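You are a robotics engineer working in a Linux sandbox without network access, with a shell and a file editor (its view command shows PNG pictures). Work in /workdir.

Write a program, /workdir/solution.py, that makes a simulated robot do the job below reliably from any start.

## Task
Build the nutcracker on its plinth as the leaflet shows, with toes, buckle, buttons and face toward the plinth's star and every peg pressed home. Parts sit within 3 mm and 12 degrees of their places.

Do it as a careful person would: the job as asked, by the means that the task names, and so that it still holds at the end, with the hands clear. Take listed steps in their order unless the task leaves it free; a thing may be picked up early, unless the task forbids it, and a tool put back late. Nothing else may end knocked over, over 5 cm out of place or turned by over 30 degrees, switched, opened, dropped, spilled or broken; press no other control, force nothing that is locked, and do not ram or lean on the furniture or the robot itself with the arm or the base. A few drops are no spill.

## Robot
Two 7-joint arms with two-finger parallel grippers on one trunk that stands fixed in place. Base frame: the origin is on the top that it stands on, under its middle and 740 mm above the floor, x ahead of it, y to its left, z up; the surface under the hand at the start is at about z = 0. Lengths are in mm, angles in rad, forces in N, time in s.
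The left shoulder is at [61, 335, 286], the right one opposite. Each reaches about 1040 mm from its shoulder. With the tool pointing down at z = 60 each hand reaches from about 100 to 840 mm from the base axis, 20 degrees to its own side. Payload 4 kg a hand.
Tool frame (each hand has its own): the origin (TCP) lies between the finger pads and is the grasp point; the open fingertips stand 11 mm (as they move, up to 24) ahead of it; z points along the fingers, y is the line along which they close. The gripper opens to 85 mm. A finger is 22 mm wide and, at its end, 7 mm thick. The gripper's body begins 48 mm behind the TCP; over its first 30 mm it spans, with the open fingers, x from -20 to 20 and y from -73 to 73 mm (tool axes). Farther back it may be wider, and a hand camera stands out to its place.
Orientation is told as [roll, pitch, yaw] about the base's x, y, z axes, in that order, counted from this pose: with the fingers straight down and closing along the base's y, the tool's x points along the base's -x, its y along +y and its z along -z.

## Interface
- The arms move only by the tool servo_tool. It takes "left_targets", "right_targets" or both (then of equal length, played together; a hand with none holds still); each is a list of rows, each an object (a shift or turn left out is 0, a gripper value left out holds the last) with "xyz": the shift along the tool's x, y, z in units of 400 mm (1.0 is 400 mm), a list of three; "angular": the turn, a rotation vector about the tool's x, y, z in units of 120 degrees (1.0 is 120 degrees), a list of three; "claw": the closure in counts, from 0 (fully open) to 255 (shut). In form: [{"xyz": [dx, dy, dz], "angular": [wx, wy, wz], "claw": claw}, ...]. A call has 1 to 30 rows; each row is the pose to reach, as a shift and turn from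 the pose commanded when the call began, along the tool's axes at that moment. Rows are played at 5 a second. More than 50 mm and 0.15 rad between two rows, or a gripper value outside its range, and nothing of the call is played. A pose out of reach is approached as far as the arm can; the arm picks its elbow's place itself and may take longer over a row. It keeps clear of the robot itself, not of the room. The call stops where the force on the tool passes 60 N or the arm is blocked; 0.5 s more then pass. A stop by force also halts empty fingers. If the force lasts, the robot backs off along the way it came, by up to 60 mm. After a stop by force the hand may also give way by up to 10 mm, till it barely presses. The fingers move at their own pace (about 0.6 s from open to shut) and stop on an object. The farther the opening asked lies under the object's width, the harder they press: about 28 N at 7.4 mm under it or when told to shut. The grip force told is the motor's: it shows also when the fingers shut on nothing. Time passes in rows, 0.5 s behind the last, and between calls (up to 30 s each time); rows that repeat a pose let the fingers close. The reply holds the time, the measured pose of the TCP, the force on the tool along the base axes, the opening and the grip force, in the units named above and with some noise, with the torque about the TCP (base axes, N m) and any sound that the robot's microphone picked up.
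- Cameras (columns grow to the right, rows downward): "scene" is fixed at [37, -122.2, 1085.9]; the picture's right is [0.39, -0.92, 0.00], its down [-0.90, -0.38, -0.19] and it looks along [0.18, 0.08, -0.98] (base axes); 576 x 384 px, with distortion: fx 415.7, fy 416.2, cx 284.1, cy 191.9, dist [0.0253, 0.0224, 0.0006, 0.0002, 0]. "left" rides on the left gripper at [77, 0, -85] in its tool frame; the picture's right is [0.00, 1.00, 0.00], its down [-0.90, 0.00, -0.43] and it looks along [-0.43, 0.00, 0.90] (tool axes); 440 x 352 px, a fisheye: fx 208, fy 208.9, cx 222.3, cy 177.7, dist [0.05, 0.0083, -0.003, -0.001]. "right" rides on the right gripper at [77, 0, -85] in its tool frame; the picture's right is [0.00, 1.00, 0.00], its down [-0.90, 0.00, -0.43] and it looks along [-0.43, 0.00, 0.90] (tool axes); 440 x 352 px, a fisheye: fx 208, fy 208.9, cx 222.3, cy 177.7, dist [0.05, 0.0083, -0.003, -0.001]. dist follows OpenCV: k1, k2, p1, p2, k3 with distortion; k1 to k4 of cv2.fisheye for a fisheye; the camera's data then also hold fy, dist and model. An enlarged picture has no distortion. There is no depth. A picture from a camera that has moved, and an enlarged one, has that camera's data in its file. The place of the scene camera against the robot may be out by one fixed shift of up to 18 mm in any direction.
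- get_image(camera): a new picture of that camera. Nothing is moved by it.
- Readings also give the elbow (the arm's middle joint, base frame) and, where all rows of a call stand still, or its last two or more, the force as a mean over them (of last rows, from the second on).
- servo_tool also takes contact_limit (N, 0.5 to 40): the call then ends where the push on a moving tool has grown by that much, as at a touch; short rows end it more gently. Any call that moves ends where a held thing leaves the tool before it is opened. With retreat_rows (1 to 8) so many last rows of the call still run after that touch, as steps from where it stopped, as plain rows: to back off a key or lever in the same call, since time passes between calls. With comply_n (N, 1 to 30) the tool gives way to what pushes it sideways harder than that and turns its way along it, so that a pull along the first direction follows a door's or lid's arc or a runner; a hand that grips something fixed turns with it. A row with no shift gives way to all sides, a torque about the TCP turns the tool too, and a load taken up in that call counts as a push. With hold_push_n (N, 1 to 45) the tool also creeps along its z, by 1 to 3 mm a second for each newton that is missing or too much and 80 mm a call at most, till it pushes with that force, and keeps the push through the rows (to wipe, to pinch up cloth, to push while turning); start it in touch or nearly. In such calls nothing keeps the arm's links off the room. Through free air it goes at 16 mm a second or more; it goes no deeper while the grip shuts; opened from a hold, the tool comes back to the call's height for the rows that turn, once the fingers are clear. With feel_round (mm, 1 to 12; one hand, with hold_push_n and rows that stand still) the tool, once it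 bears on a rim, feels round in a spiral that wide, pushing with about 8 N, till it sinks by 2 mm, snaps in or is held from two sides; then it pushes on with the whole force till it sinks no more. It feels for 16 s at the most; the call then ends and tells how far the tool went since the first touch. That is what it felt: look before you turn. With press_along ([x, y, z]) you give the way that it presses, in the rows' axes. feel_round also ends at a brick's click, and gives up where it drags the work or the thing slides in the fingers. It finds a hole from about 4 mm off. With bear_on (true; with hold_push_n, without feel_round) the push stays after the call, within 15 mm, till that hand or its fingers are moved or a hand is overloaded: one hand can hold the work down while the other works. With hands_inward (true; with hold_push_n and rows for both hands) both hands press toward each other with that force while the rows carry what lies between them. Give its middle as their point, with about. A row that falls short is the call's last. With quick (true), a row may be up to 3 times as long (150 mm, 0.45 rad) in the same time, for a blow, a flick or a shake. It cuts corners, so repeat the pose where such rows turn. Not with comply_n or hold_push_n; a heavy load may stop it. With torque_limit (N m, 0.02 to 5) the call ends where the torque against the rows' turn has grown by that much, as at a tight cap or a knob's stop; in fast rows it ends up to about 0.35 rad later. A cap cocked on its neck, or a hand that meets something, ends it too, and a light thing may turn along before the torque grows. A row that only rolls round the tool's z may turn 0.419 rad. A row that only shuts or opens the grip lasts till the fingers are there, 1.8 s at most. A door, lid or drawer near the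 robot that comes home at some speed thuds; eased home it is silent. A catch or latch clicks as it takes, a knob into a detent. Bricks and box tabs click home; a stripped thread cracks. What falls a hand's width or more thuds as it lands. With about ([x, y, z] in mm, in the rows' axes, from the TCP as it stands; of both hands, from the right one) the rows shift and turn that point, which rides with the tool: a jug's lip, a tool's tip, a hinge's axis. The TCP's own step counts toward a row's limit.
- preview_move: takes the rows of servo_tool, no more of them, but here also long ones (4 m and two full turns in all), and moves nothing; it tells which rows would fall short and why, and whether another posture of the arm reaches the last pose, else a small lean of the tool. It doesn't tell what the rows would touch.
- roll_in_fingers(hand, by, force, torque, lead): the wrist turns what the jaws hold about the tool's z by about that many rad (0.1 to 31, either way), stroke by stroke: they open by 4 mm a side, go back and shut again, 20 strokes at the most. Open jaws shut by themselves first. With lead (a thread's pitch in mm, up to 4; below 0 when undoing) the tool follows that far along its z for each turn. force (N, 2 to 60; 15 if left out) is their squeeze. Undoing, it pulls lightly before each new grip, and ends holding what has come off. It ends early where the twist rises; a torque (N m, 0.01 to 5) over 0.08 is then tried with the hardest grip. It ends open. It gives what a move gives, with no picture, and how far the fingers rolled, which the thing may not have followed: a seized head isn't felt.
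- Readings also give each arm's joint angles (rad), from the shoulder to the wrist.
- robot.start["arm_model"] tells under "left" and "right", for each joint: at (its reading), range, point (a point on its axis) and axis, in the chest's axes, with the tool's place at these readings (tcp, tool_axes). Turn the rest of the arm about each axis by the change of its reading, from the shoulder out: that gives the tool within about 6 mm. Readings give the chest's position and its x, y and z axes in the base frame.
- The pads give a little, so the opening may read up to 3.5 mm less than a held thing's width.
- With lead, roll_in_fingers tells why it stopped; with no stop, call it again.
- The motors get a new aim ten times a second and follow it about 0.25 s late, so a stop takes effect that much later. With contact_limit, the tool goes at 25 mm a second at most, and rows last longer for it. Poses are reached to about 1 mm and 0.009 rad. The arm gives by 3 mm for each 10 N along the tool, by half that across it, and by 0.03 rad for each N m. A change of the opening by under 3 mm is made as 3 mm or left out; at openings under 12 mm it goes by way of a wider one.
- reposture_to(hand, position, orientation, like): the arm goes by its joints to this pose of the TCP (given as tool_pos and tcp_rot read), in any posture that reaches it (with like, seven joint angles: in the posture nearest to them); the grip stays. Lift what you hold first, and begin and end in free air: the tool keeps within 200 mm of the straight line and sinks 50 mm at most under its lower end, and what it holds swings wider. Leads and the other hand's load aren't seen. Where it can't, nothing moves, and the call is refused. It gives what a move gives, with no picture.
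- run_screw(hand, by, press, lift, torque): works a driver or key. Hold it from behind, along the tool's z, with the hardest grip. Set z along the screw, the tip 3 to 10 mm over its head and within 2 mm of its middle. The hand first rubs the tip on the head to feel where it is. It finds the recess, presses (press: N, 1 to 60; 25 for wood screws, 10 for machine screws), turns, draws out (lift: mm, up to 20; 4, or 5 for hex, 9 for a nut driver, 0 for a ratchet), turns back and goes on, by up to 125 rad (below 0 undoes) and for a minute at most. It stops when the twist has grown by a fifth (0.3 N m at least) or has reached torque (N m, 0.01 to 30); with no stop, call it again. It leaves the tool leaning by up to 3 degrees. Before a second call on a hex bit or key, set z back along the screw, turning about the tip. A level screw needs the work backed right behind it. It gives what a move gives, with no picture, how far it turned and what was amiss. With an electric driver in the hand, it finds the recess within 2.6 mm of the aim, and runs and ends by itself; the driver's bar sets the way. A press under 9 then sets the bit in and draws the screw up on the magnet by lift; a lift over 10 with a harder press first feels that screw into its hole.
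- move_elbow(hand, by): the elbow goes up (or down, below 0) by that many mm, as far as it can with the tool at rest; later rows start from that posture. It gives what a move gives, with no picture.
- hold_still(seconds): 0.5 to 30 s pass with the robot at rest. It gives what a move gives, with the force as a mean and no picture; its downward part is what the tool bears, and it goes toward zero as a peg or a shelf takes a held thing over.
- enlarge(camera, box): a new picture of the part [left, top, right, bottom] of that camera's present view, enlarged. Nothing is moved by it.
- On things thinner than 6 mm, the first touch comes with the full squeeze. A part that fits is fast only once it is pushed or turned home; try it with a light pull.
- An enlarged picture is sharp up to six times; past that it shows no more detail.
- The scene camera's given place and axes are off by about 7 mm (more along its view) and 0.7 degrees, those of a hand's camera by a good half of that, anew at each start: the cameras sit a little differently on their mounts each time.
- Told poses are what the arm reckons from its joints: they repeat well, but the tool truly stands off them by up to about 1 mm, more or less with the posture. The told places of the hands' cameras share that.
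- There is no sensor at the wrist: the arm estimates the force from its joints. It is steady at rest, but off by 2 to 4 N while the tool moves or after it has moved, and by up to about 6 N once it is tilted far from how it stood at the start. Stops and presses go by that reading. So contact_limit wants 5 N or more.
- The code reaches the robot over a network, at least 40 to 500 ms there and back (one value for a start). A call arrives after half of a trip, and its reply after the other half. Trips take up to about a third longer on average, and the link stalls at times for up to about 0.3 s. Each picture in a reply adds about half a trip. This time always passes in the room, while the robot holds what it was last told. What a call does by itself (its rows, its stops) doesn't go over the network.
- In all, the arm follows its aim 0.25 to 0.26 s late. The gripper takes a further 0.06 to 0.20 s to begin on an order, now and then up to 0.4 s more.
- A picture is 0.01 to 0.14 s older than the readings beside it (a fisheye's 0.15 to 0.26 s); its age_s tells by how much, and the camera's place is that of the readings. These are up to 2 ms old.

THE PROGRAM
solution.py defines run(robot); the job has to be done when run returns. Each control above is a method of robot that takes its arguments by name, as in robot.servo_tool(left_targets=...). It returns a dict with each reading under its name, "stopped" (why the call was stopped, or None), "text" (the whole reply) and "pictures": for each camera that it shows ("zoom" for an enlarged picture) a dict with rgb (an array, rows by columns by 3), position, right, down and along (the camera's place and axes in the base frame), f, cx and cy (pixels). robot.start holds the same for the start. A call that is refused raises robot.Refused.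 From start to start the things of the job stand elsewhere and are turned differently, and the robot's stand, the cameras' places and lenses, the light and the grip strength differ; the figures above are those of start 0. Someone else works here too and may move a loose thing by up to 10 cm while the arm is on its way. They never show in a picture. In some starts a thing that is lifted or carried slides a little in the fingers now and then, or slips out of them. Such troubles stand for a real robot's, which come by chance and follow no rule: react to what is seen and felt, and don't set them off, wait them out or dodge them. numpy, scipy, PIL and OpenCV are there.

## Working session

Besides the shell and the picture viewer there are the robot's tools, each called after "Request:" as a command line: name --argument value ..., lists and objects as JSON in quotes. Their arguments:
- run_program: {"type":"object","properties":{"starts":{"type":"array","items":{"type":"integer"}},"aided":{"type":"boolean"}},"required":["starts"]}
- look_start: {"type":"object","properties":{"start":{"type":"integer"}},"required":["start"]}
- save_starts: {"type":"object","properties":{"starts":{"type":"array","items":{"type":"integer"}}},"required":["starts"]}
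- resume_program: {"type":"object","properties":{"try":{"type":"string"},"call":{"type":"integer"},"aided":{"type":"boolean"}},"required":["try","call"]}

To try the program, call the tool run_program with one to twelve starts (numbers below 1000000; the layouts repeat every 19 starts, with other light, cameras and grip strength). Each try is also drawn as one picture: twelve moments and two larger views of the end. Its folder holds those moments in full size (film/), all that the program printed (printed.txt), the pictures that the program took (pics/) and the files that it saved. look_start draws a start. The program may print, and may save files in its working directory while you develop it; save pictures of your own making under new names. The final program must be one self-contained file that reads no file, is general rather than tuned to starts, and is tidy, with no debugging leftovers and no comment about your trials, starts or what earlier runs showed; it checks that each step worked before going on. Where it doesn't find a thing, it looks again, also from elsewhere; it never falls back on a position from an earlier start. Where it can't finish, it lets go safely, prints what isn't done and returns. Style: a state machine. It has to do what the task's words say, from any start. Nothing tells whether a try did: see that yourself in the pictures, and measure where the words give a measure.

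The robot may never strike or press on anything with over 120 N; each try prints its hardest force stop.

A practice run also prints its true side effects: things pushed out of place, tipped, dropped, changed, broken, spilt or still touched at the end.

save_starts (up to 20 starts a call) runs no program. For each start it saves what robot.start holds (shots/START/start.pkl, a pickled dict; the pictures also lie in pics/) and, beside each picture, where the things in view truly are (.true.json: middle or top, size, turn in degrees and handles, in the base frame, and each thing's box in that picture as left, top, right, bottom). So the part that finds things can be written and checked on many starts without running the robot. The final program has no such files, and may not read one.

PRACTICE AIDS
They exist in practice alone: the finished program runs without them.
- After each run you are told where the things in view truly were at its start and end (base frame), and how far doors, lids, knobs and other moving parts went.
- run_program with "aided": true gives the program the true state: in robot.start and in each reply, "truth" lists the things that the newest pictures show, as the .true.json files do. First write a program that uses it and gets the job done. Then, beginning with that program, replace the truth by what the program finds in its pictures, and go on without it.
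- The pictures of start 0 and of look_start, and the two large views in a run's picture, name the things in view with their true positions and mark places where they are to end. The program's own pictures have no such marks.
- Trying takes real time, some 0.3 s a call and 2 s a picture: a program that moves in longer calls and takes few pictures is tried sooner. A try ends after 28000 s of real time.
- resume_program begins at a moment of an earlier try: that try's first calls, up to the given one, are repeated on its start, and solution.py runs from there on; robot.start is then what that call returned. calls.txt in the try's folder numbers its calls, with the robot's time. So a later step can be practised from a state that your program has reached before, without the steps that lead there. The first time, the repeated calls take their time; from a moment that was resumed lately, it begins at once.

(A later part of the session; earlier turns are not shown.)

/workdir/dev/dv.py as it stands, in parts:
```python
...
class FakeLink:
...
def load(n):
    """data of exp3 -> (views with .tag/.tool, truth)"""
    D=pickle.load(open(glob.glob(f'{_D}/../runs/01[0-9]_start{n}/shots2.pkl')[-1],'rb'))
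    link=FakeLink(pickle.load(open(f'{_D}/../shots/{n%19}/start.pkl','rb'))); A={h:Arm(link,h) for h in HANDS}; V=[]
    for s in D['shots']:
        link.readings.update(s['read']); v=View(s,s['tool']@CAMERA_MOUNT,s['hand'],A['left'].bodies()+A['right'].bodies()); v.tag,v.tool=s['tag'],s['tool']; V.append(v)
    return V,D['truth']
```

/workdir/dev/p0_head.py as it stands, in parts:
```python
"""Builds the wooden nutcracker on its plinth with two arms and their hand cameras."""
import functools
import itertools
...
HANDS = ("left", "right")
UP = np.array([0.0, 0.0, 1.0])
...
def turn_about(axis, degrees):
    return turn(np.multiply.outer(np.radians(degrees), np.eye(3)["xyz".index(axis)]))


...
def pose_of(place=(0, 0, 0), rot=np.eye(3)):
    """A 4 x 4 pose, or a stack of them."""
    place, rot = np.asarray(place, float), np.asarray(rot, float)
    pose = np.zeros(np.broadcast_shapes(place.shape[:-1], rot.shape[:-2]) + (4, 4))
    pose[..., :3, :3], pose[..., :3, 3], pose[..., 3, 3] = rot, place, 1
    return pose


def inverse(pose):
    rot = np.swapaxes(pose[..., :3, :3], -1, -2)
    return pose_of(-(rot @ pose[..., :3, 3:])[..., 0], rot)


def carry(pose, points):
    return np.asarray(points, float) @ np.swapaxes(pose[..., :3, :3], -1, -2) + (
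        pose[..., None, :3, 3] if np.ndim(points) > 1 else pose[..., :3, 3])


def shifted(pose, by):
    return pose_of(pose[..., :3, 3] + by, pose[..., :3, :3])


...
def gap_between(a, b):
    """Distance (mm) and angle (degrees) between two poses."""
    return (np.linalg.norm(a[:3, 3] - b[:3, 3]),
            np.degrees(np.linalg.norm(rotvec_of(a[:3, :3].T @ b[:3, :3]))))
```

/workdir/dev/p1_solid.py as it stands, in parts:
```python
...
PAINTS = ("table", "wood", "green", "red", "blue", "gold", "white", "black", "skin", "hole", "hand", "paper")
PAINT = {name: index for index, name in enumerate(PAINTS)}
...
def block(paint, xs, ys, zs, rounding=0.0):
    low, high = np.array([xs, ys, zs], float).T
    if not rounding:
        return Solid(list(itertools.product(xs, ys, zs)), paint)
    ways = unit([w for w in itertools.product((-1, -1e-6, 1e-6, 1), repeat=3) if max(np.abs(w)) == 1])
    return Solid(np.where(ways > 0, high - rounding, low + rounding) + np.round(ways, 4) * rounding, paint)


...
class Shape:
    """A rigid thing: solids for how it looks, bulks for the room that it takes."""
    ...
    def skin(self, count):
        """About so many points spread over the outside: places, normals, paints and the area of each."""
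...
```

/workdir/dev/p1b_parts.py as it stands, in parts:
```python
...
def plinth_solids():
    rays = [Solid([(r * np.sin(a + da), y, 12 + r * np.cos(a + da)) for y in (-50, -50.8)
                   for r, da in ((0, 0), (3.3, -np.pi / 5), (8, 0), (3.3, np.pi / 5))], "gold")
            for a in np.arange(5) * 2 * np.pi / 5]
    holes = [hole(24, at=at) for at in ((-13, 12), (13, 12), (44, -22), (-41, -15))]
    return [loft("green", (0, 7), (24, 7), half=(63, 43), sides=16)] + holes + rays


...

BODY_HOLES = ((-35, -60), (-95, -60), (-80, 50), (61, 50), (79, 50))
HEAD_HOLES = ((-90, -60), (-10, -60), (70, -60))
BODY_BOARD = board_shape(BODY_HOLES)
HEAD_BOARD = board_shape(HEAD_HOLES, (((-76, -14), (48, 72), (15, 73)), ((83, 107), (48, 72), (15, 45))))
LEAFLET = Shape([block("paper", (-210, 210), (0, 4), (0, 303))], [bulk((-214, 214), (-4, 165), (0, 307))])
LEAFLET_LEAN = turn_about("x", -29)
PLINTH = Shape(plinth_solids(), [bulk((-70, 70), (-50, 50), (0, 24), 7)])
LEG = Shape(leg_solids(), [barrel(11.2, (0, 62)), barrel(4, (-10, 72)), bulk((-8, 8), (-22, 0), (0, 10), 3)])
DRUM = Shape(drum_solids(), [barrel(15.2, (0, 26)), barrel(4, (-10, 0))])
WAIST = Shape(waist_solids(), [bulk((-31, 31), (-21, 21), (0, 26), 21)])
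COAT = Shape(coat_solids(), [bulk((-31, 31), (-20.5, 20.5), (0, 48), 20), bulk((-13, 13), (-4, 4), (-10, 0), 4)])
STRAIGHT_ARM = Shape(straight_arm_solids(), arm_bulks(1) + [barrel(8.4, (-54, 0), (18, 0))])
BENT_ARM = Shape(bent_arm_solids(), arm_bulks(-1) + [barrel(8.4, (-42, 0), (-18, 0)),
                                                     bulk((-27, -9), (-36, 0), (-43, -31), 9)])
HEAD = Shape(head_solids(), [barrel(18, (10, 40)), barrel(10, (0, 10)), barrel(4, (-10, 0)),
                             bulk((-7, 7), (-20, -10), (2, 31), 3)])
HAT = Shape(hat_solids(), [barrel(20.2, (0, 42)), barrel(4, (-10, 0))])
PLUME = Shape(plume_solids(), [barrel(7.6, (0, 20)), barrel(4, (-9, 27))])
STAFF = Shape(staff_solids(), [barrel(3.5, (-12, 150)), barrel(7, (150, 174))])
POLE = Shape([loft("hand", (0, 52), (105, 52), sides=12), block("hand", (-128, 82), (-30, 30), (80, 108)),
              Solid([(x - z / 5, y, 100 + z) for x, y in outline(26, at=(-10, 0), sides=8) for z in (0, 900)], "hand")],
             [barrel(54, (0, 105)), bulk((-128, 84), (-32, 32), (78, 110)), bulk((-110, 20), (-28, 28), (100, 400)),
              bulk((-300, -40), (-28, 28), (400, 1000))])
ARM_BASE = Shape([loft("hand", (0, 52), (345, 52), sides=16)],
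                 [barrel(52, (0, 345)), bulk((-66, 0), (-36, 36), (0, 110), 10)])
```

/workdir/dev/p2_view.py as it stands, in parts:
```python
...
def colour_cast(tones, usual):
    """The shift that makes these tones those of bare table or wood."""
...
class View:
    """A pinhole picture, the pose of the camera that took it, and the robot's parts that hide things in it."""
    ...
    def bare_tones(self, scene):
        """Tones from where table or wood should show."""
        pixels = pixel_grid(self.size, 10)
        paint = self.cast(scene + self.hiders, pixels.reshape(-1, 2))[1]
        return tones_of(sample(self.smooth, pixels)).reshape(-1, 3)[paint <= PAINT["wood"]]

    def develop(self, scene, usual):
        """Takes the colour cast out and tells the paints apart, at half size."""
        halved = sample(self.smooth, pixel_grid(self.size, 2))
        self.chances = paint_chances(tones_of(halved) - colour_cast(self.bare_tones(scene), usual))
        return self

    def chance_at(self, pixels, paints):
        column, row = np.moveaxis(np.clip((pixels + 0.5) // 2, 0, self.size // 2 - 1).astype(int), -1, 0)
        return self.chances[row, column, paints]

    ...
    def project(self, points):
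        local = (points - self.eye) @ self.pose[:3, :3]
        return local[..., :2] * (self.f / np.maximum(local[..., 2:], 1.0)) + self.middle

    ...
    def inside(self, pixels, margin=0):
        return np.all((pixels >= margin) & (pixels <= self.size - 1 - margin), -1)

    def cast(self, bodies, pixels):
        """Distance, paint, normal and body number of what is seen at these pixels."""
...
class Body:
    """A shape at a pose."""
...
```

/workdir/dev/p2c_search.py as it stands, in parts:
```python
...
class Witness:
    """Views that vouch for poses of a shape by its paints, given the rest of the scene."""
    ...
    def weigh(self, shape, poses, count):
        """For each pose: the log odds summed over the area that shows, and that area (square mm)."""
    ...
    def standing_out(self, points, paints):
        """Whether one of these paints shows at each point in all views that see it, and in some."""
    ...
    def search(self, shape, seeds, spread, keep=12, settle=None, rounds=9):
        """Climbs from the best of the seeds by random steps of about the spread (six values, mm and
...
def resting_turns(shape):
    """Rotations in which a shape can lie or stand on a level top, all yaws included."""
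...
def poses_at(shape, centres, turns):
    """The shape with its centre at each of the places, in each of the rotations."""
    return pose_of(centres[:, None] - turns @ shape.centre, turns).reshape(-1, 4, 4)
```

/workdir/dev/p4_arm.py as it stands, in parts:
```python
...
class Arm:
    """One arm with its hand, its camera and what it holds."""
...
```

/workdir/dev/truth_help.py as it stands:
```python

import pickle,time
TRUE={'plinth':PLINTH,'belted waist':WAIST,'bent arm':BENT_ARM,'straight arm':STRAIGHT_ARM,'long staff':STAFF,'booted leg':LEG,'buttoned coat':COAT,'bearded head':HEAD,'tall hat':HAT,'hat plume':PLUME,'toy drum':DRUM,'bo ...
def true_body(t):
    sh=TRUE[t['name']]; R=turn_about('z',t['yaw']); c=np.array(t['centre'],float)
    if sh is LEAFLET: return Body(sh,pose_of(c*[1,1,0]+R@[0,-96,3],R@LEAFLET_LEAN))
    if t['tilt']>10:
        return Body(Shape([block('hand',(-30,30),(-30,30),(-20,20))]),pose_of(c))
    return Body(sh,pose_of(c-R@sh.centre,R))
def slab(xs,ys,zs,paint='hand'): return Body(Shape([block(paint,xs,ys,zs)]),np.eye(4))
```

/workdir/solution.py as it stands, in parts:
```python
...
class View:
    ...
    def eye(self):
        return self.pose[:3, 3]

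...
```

View /workdir/v/a.png

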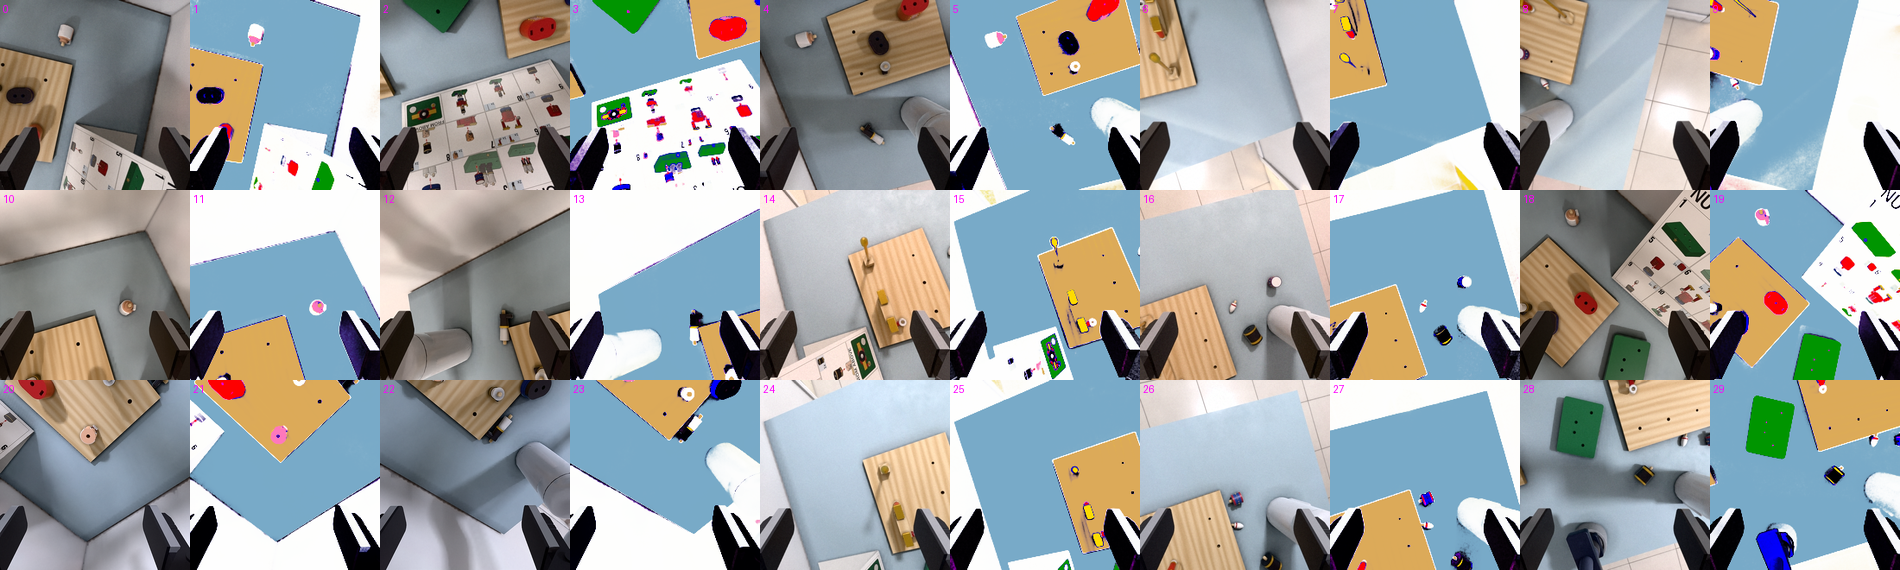

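```bash
cd /workdir/dev
cat > p5_room.py <<'EOF'


# ---------------------------------------------------------------- the parts and the room

class Part:
    """A part of the nutcracker: its seat on the plinth, where it may be gripped and where it is pressed."""

    def __init__(self, name, shape, seat, grips, crown, symmetric=False):
        self.name, self.shape, self.grips, self.symmetric = name, shape, grips, symmetric
        self.seat, self.crown = pose_of(seat), np.array(crown, float)
        self.body, self.home, self.not_at = None, False, []


def shaft(width, low, high, at=(0, 0), ways=range(0, 180, 15)):
    """A grip across an upright line: opening, directions of closing (degrees) and the points that the pads touch."""
    return width, ways, np.array([(*at, z) for z in np.arange(low, high + 0.1)])


def faces(width, way, across, zs):
    """A grip on two flat faces."""
    return width, (way,), np.array([(a, 0, z) if way else (0, a, z) for a in np.arange(across[0], across[1] + 0.1, 2)
                                    for z in np.arange(zs[0], zs[1] + 0.1, 2)])


def list_parts():
    """The parts in the leaflet's order."""
    leg = [(22.2, range(0, 180, 15), np.array([(0, 0, z) for z in (*range(26, 34), *range(57, 63))]))]
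    return [
        Part("first leg", LEG, (-13, 12, 24), leg, (0, 0, 72)),
        Part("second leg", LEG, (13, 12, 24), leg, (0, 0, 72)),
        Part("drum", DRUM, (44, -22, 24), [shaft(30, 0, 26)], (0, 0, 26), True),
        Part("waist", WAIST, (0, 12, 86), [faces(38, 90, (-10, 10), (16, 26)), faces(42, 90, (-10, 10), (1, 11)),
                                           shaft(62, 0, 11, ways=(0,))], (0, 0, 26)),
        Part("coat", COAT, (0, 12, 112), [faces(40, 90, (-10, 10), (0, 48)), shaft(62, 0, 48, ways=(0,))], (0, 0, 48)),
        Part("straight arm", STRAIGHT_ARM, (23, 12, 160), [faces(18, 90, (-6, 26), (1, 5)), faces(34, 0, (-8, 8), (1, 5)),
                                                           shaft(16.5, -36, -2, (18, 0))], (1, 0, 6)),
        Part("bent arm", BENT_ARM, (-23, 12, 160), [faces(18, 90, (-26, 6), (1, 5)), faces(34, 0, (-8, 8), (1, 5)),
                                                    shaft(16.5, -30, -2, (-18, 0))], (-1, 0, 6)),
        Part("head", HEAD, (0, 12, 160), [shaft(35, 12, 40)], (0, 0, 40)),
        Part("hat", HAT, (0, 12, 200), [shaft(40, 4, 42)], (0, 0, 42), True),
        Part("plume", PLUME, (0, 12, 242), [shaft(15, 3, 16)], (0, 0, 27), True),
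        Part("staff", STAFF, (-41, -15, 24), [shaft(14, 153, 163)], (0, 0, 174), True),
    ]


def slab(paint, xs, ys, zs):
    return Body(Shape([block(paint, xs, ys, zs)]), np.eye(4))


def grid_over(xs, ys, step, z=0.0):
    x, y = np.meshgrid(np.arange(*xs, step), np.arange(*ys, step), indexing="ij")
    return np.stack([x, y, np.full(x.shape, z)], -1)


class Room:
    """What is known of the table and all that is on it."""

    def __init__(self, arms):
        self.parts, self.plinth, self.leaflet, self.boards, self.walls = list_parts(), None, None, [], []
        self.extent = np.array([(-60.0, 900.0), (-800.0, 800.0)])
        self.table = slab("table", *self.extent, (-40, 0))
        self.posts = [Body(POLE, np.eye(4))] + [Body(ARM_BASE, pose_of(arm.chain.shoulder * (1, 1, 0))) for arm in arms]
        self.usual_cast = np.zeros(3)

    def scene(self, without=()):
        """The bodies that show in pictures."""
        things = [self.leaflet, *self.boards, self.plinth, *(part.body for part in self.parts)]
        return [self.table, *self.posts, *(thing for thing in things if thing and thing not in without)]

    def obstacles(self, without=()):
        return self.scene(without) + self.walls

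    def figure(self):
        return [self.plinth] + [part.body for part in self.parts if part.home]

    def move_plinth(self, pose):
        change = pose @ inverse(self.plinth.pose)
        for body in self.figure():
            body.pose = change @ body.pose

    def top_under(self, points):
        """The height of the table, board or plinth under each point."""
        height = np.zeros(points.shape[:-1])
        for body in [*self.boards, self.plinth]:
            centre, half, _ = body.shape.bulks[0]
            over = np.all(np.abs((points - body.pose[:3, 3]) @ body.pose[:3, :2]) < half[:2], -1)
            height[over] = centre[2] + half[2]
        return height

    def settle(self, shape, poses):
        """The poses, raised or lowered till the shape about rests on what is under it."""
        points = carry(poses, shape.skin(200)[0])
        sunk = (self.top_under(points) - points[..., 2]).max(1)
        return shifted(poses, UP * (sunk - np.clip(sunk, -4, 2))[:, None])

    def stands(self, shape):
        """The poses in which the boards' holes and rack hold a shape upright."""
        spins, stands = pose_of(rot=turn_about("z", np.arange(0, 360, 15))), []
        for board in self.boards:
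            with_rack = board.shape is HEAD_BOARD
            if shape in (LEG, DRUM, HEAD, HAT, PLUME):
                stands += [board.pose @ pose_of((*at, 15)) @ spins for at in (HEAD_HOLES if with_rack else BODY_HOLES)]
            elif shape is COAT and not with_rack:
                stands.append(board.pose @ pose_of((70, 50, 15)) @ spins[::12])
            elif shape is STAFF and with_rack:
                stands.append(board.pose @ pose_of((95, 60, 15)) @ spins)
            elif shape in (STRAIGHT_ARM, BENT_ARM) and with_rack:
                near, far = (-21, -69) if shape is STRAIGHT_ARM else (-69, -21)
                stands.append(board.pose @ pose_of([(near, 60, 73), (far, 60, 73)]) @ spins[::12])
        return stands

    def measure_table(self, views):
        """Finds the table's edges, and takes it that walls stand there."""
        ground = grid_over((-50, 1000), (-900, 900), 10)
        bare = np.zeros(ground.shape[:2], bool)
        for view in views:
            pixels = view.project(ground)
            bare |= view.inside(pixels, 2) & (view.chance_at(pixels, PAINT["table"]) > 0.7)
        labels = cv2.connectedComponents(cv2.morphologyEx(np.uint8(bare), cv2.MORPH_OPEN, np.ones((4, 4), np.uint8)))[1]
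        sizes = np.bincount(labels.ravel())
        bare = (labels > 0) & (sizes[labels] > sizes[1:].max() / 5)
        xs, ys = ground[bare.sum(1) > 12, 0, 0], ground[0, bare.sum(0) > 12, 1]
        self.extent = np.array([(xs.min(), xs.max() + 5), (ys.min() - 5, ys.max() + 5)])
        self.table = slab("table", *self.extent, (-40, 0))
        (_, back), (right, left), wide = *self.extent, (-1500, 1500)
        self.walls = [slab("paper", xs, ys, (-40, 2000)) for xs, ys in (
            ((back - 8, 1500), wide), (wide, (left - 8, 1500)), (wide, (-1500, right + 8)))]

    def find_large(self, views, shape, step, turns, least=1.0):
        """The best pose of a large thing that stands on the table, or None."""
        witness = Witness(views, self.scene())
        seeds = pose_of(grid_over(*self.extent, step).reshape(-1, 1, 3), turns).reshape(-1, 4, 4)
        poses, scores = witness.search(shape, seeds, np.array([step, step, 0, 0, 0, 12]) * 0.6, rounds=12)
        return poses[0] if scores[0] > least * max(witness.weigh(shape, poses[:1], 700)[1][0], shape.radius ** 2) else None

    def find_plinth(self, views):
        """The plinth is told end from end by its holes."""
        pose = self.find_large(views, PLINTH, 25, turn_about("z", np.arange(0, 180, 20)))
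        if pose is not None:
            self.plinth = self.best_by_holes(views, pose, [(PLINTH, 24, PLINTH_HOLES)])

    def find_furniture(self, views):
        if not self.leaflet:
            pose = self.find_large(views, LEAFLET, 40, turn_about("z", np.arange(-150, -29, 15)) @ LEAFLET_LEAN, 0.2)
            self.leaflet = None if pose is None else Body(LEAFLET, pose)
        kinds = [(BODY_BOARD, 15, BODY_HOLES), (HEAD_BOARD, 15, HEAD_HOLES + ((95, 60), (-90, 60), (0, 60)))]
        for _ in range(2 - len(self.boards)):
            pose = self.find_large(views, BODY_BOARD, 40, turn_about("z", np.arange(0, 180, 15)))
            if pose is not None:
                left = [kind for kind in kinds if all(kind[0] is not board.shape for board in self.boards)]
                self.boards.append(self.best_by_holes(views, pose, left))

    def best_by_holes(self, views, pose, kinds):
        """Of these shapes at a pose or half a turn from it, the one whose holes do not show its paint."""
        plain = Body(Shape(kinds[0][0].solids[:1]), pose)
        seeing = [copy.copy(view) for view in views if view.inside(view.project(plain.centre), -120)]
        fit(seeing, [plain], [(8, 8, 0.1, 0.01, 0.01, 4)], self.scene(), (12, 8, 5, 3, 2), (4, 0.1))
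        choices = []
        for (shape, top, holes), spin in itertools.product(kinds, (0, 180)):
            body, marks = Body(shape, plain.pose @ pose_of(rot=turn_about("z", spin))), []
            points = carry(body.pose, np.c_[holes, np.full(len(holes), top)][:, None] + grid_over((-3, 4), (-3, 4), 3).reshape(-1, 3))
            for view in seeing:
                pixels = view.project(points)
                shows = view.inside(pixels[:, 4]) & np.isinf(view.cast(view.hiders + self.posts, pixels[:, 4])[0])
                marks += list(np.maximum(1 - view.chance_at(pixels, plain.shape.solids[0].paint),
                                         view.chance_at(pixels, PAINT["hole"])).max(1)[shows] - 0.6)
            choices.append((sum(marks), body))
        return max(choices, key=lambda choice: choice[0])[1]

    def find_part(self, part, views, around=None, within=0.0, closely=False):
        """The likeliest poses of a part, anywhere or near a point, their scores and the mean score by area."""
        shape, witness = part.shape, Witness(views, self.scene([part.body]))
        paints = np.bincount(shape.skin(200)[2], minlength=len(PAINTS))
        step = np.clip(shape.radius / 3, 6, 10)
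        places = grid_over(*self.extent, step).reshape(-1, 3)
        stands = np.concatenate(self.stands(shape) or [np.zeros((0, 4, 4))])

        def wanted(points):
            keep = np.ones(len(points), bool) if around is None else np.linalg.norm((points - around)[:, :2], axis=1) < within
            for spot in part.not_at:
                keep &= np.linalg.norm((points - spot)[:, :2], axis=1) > 25
            return keep

        places, stands = places[wanted(places)], stands[wanted(carry(stands, shape.centre))]
        places[:, 2] = self.top_under(places)
        turns = resting_turns(shape)
        heights = -((shape.corners - shape.centre) @ turns[:, 2].T).min(0)
        places = places[witness.standing_out(places + UP * heights.min(), np.nonzero(paints > 20)[0])]
        found = []
        if len(places):
            seeds = shifted(poses_at(shape, places, turns), UP * np.tile(heights, len(places))[:, None])
            found.append(witness.search(shape, seeds, np.array([4, 4, 2, 14, 14, 14]), 24 if closely else 12,
                                        self.settle, 12 if closely else 8))
        if len(stands):
            poses, scores = witness.search(shape, stands, np.array([1.5, 1.5, 0.7, 0.7, 0.7, 4]), 8, rounds=8)
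            found.append((poses, scores * 1.08))
        if not found:
            return np.zeros((0, 4, 4)), np.zeros(0), 0.0
        poses, scores = (np.concatenate(column) for column in zip(*found))
        poses, scores = poses[np.argsort(-scores)], -np.sort(-scores)
        return poses, scores, scores[0] / max(witness.weigh(shape, poses[:1], 700)[1][0], shape.skin(200)[3] * 25)
EOF
sed -i 's/^import functools/import copy\nimport functools/' p0_head.py
sed -i 's/    holes = \[hole(24, at=at) for at in ((-13, 12), (13, 12), (44, -22), (-41, -15))\]/    holes = [hole(24, at=at) for at in PLINTH_HOLES]/; s/^BODY_HOLES = /PLINTH_HOLES = ((-13, 12), (13, 12), (44, -22), (-41, -15))\nBODY_HOLES = /' p1b_parts.py
sed -i '/^def slab/d' truth_help.py
cat >> dv.py <<'EOF'
def arms_of(n):
    link=FakeLink(pickle.load(open(f'{_D}/../shots/{n%19}/start.pkl','rb'))); A=[Arm(link,h) for h in HANDS]; A[0].other,A[1].other=A[1],A[0]; return A
def err(body,T):
    ts=[t for t in T if TRUE[t['name']] is body.shape]; t=min(ts,key=lambda t:np.linalg.norm(body.centre-t['centre']))
    R=body.pose[:3,:3]; yaw=np.degrees(np.arctan2(R[1,0],R[0,0]))
    return f"d={body.centre-t['centre']} tilt {np.degrees(np.arccos(R[2,2])):.0f}/{t['tilt']} yaw {yaw:.0f}/{t['yaw']:.0f}"
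EOF
cat > t_room.py <<'EOF'
exec(open('dv.py').read())
_,mounts=pickle.load(open('lab0.pkl','rb'))
for n in map(int,sys.argv[1:]):
    V,T=load(n); S=[v for v in V if v.tag=='survey']; room=Room(arms_of(n)); t=time.time()
    room.usual_cast=colour_cast(np.concatenate([v.bare_tones([slab('table',(80,420),(-480,480),(-30,0))]) for v in S]),np.zeros(3))
    for v in S: v.develop(room.scene(),room.usual_cast)
    room.measure_table(S); room.find_plinth(S); room.find_furniture(S)
    print(n,room.extent.ravel(),round(time.time()-t,1))
    for b in [room.plinth,*room.boards]: print('  ',err(b,T))
    L=true_body([t for t in T if 'leaflet' in t['name']][0]); print('   leaflet',(room.leaflet.pose-L.pose)[:3,3],gap_between(room.leaflet.pose,L.pose))
    for v in S: v.pose=v.tool@mounts[n,v.hand]
    for k in (4,10,6,5,3,8,2,0,1,7,9):
        p=room.parts[k]; t=time.time(); poses,sc,q=room.find_part(p,S)
        p.body=Body(p.shape,poses[0]); print(f'   {p.name:13s} q={q:.2f} s={sc[0]:.0f}',err(p.body,T),round(time.time()-t,1))
    pickle.dump([b.pose for b in room.scene()],open(f'/tmp/room{n}.pkl','wb'))
EOF
python3 t_room.py 2 4
```

```text
2 [ -50.  655. -555.  715.] 1.7
   d=[-2.09  4.19  0.03] tilt 0/0 yaw 125/125
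   d=[-2.54  5.01 -0.49] tilt 0/0 yaw -93/-93
   d=[-0.57  0.03 -0.48] tilt 0/0 yaw -90/-90
   leaflet [-4.73 19.74 -3.  ] (np.float64(20.515721216917846), np.float64(3.3549024845044744))
   coat          q=2.87 s=25439 d=[0.33 0.5  2.02] tilt 0/0 yaw 90/-90 0.4
   staff         q=0.70 s=827 d=[-0.33 -0.33 -0.5 ] tilt 0/0 yaw -171/-93 0.4
   bent arm      q=2.42 s=7817 d=[-0.64  0.2   0.31] tilt 1/2 yaw -91/-93 0.7
   straight arm  q=2.11 s=6847 d=[-0.71 -0.55 -0.28] tilt 2/1 yaw -91/-93 0.5
   waist         q=2.71 s=13518 d=[-0.54  0.99 -0.29] tilt 3/0 yaw 14/13 0.3
   hat           q=2.36 s=5169 d=[7.98 1.93 6.14] tilt 33/89 yaw 38/84 0.4
   drum          q=2.37 s=3819 d=[-0.03  0.02  0.18] tilt 1/0 yaw -111/-93 1.2
   first leg     q=2.61 s=4281 d=[-0.09 -0.9   6.61] tilt 94/89 yaw 135/-46 0.6
   second leg    q=1.29 s=3164 d=[136.56 171.09  -9.42] tilt 15/0 yaw -146/-90 0.5
   head          q=2.12 s=3542 d=[ 222.74 -630.57    1.23] tilt 80/90 yaw 86/176 0.8
   plume         q=2.48 s=1902 d=[-0.46  0.12  1.34] tilt 87/90 yaw -49/-36 1.6
4 [ -50.  755. -555.  705.] 1.2
   d=[ 1.02 -0.18  0.02] tilt 0/0 yaw 68/68
   d=[-1.26  1.37 -0.5 ] tilt 0/0 yaw -90/-90
   d=[ 1.94  1.88 -0.49] tilt 0/0 yaw -90/-90
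   leaflet [-5.51 10.16 -3.  ] (np.float64(11.940556950867972), np.float64(0.9709437332803217))
   coat          q=1.92 s=14397 d=[1.08 3.34 7.45] tilt 59/30 yaw -9/86 0.2
   staff         q=1.14 s=778 d=[-189.7   200.9    -2.31] tilt 172/0 yaw -74/-90 0.2
   bent arm      q=2.47 s=5485 d=[ 0.09 -0.43  1.17] tilt 1/2 yaw -89/-90 0.4
   straight arm  q=2.50 s=4622 d=[0.81 0.33 0.68] tilt 1/1 yaw -90/-90 0.3
   waist         q=2.82 s=11926 d=[0.15 1.34 2.25] tilt 2/0 yaw 127/127 0.2
   hat           q=1.88 s=7785 d=[1.8  1.27 0.38] tilt 95/89 yaw 83/-92 0.3
   drum          q=2.20 s=4584 d=[0.34 0.59 1.81] tilt 1/0 yaw -61/-31 0.6
   first leg     q=2.48 s=10204 d=[ 0.04 -0.09 -0.38] tilt 87/90 yaw -81/-97 0.4
   second leg    q=2.60 s=4658 d=[-0.17 -0.13  4.59] tilt 91/89 yaw 34/-143 0.3
   head          q=2.30 s=7953 d=[-0.99 -0.99  4.31] tilt 99/90 yaw 12/2 0.4
   plume         q=2.18 s=1622 d=[ 0.41  0.87 -0.35] tilt 1/0 yaw -3/-90 0.9
```

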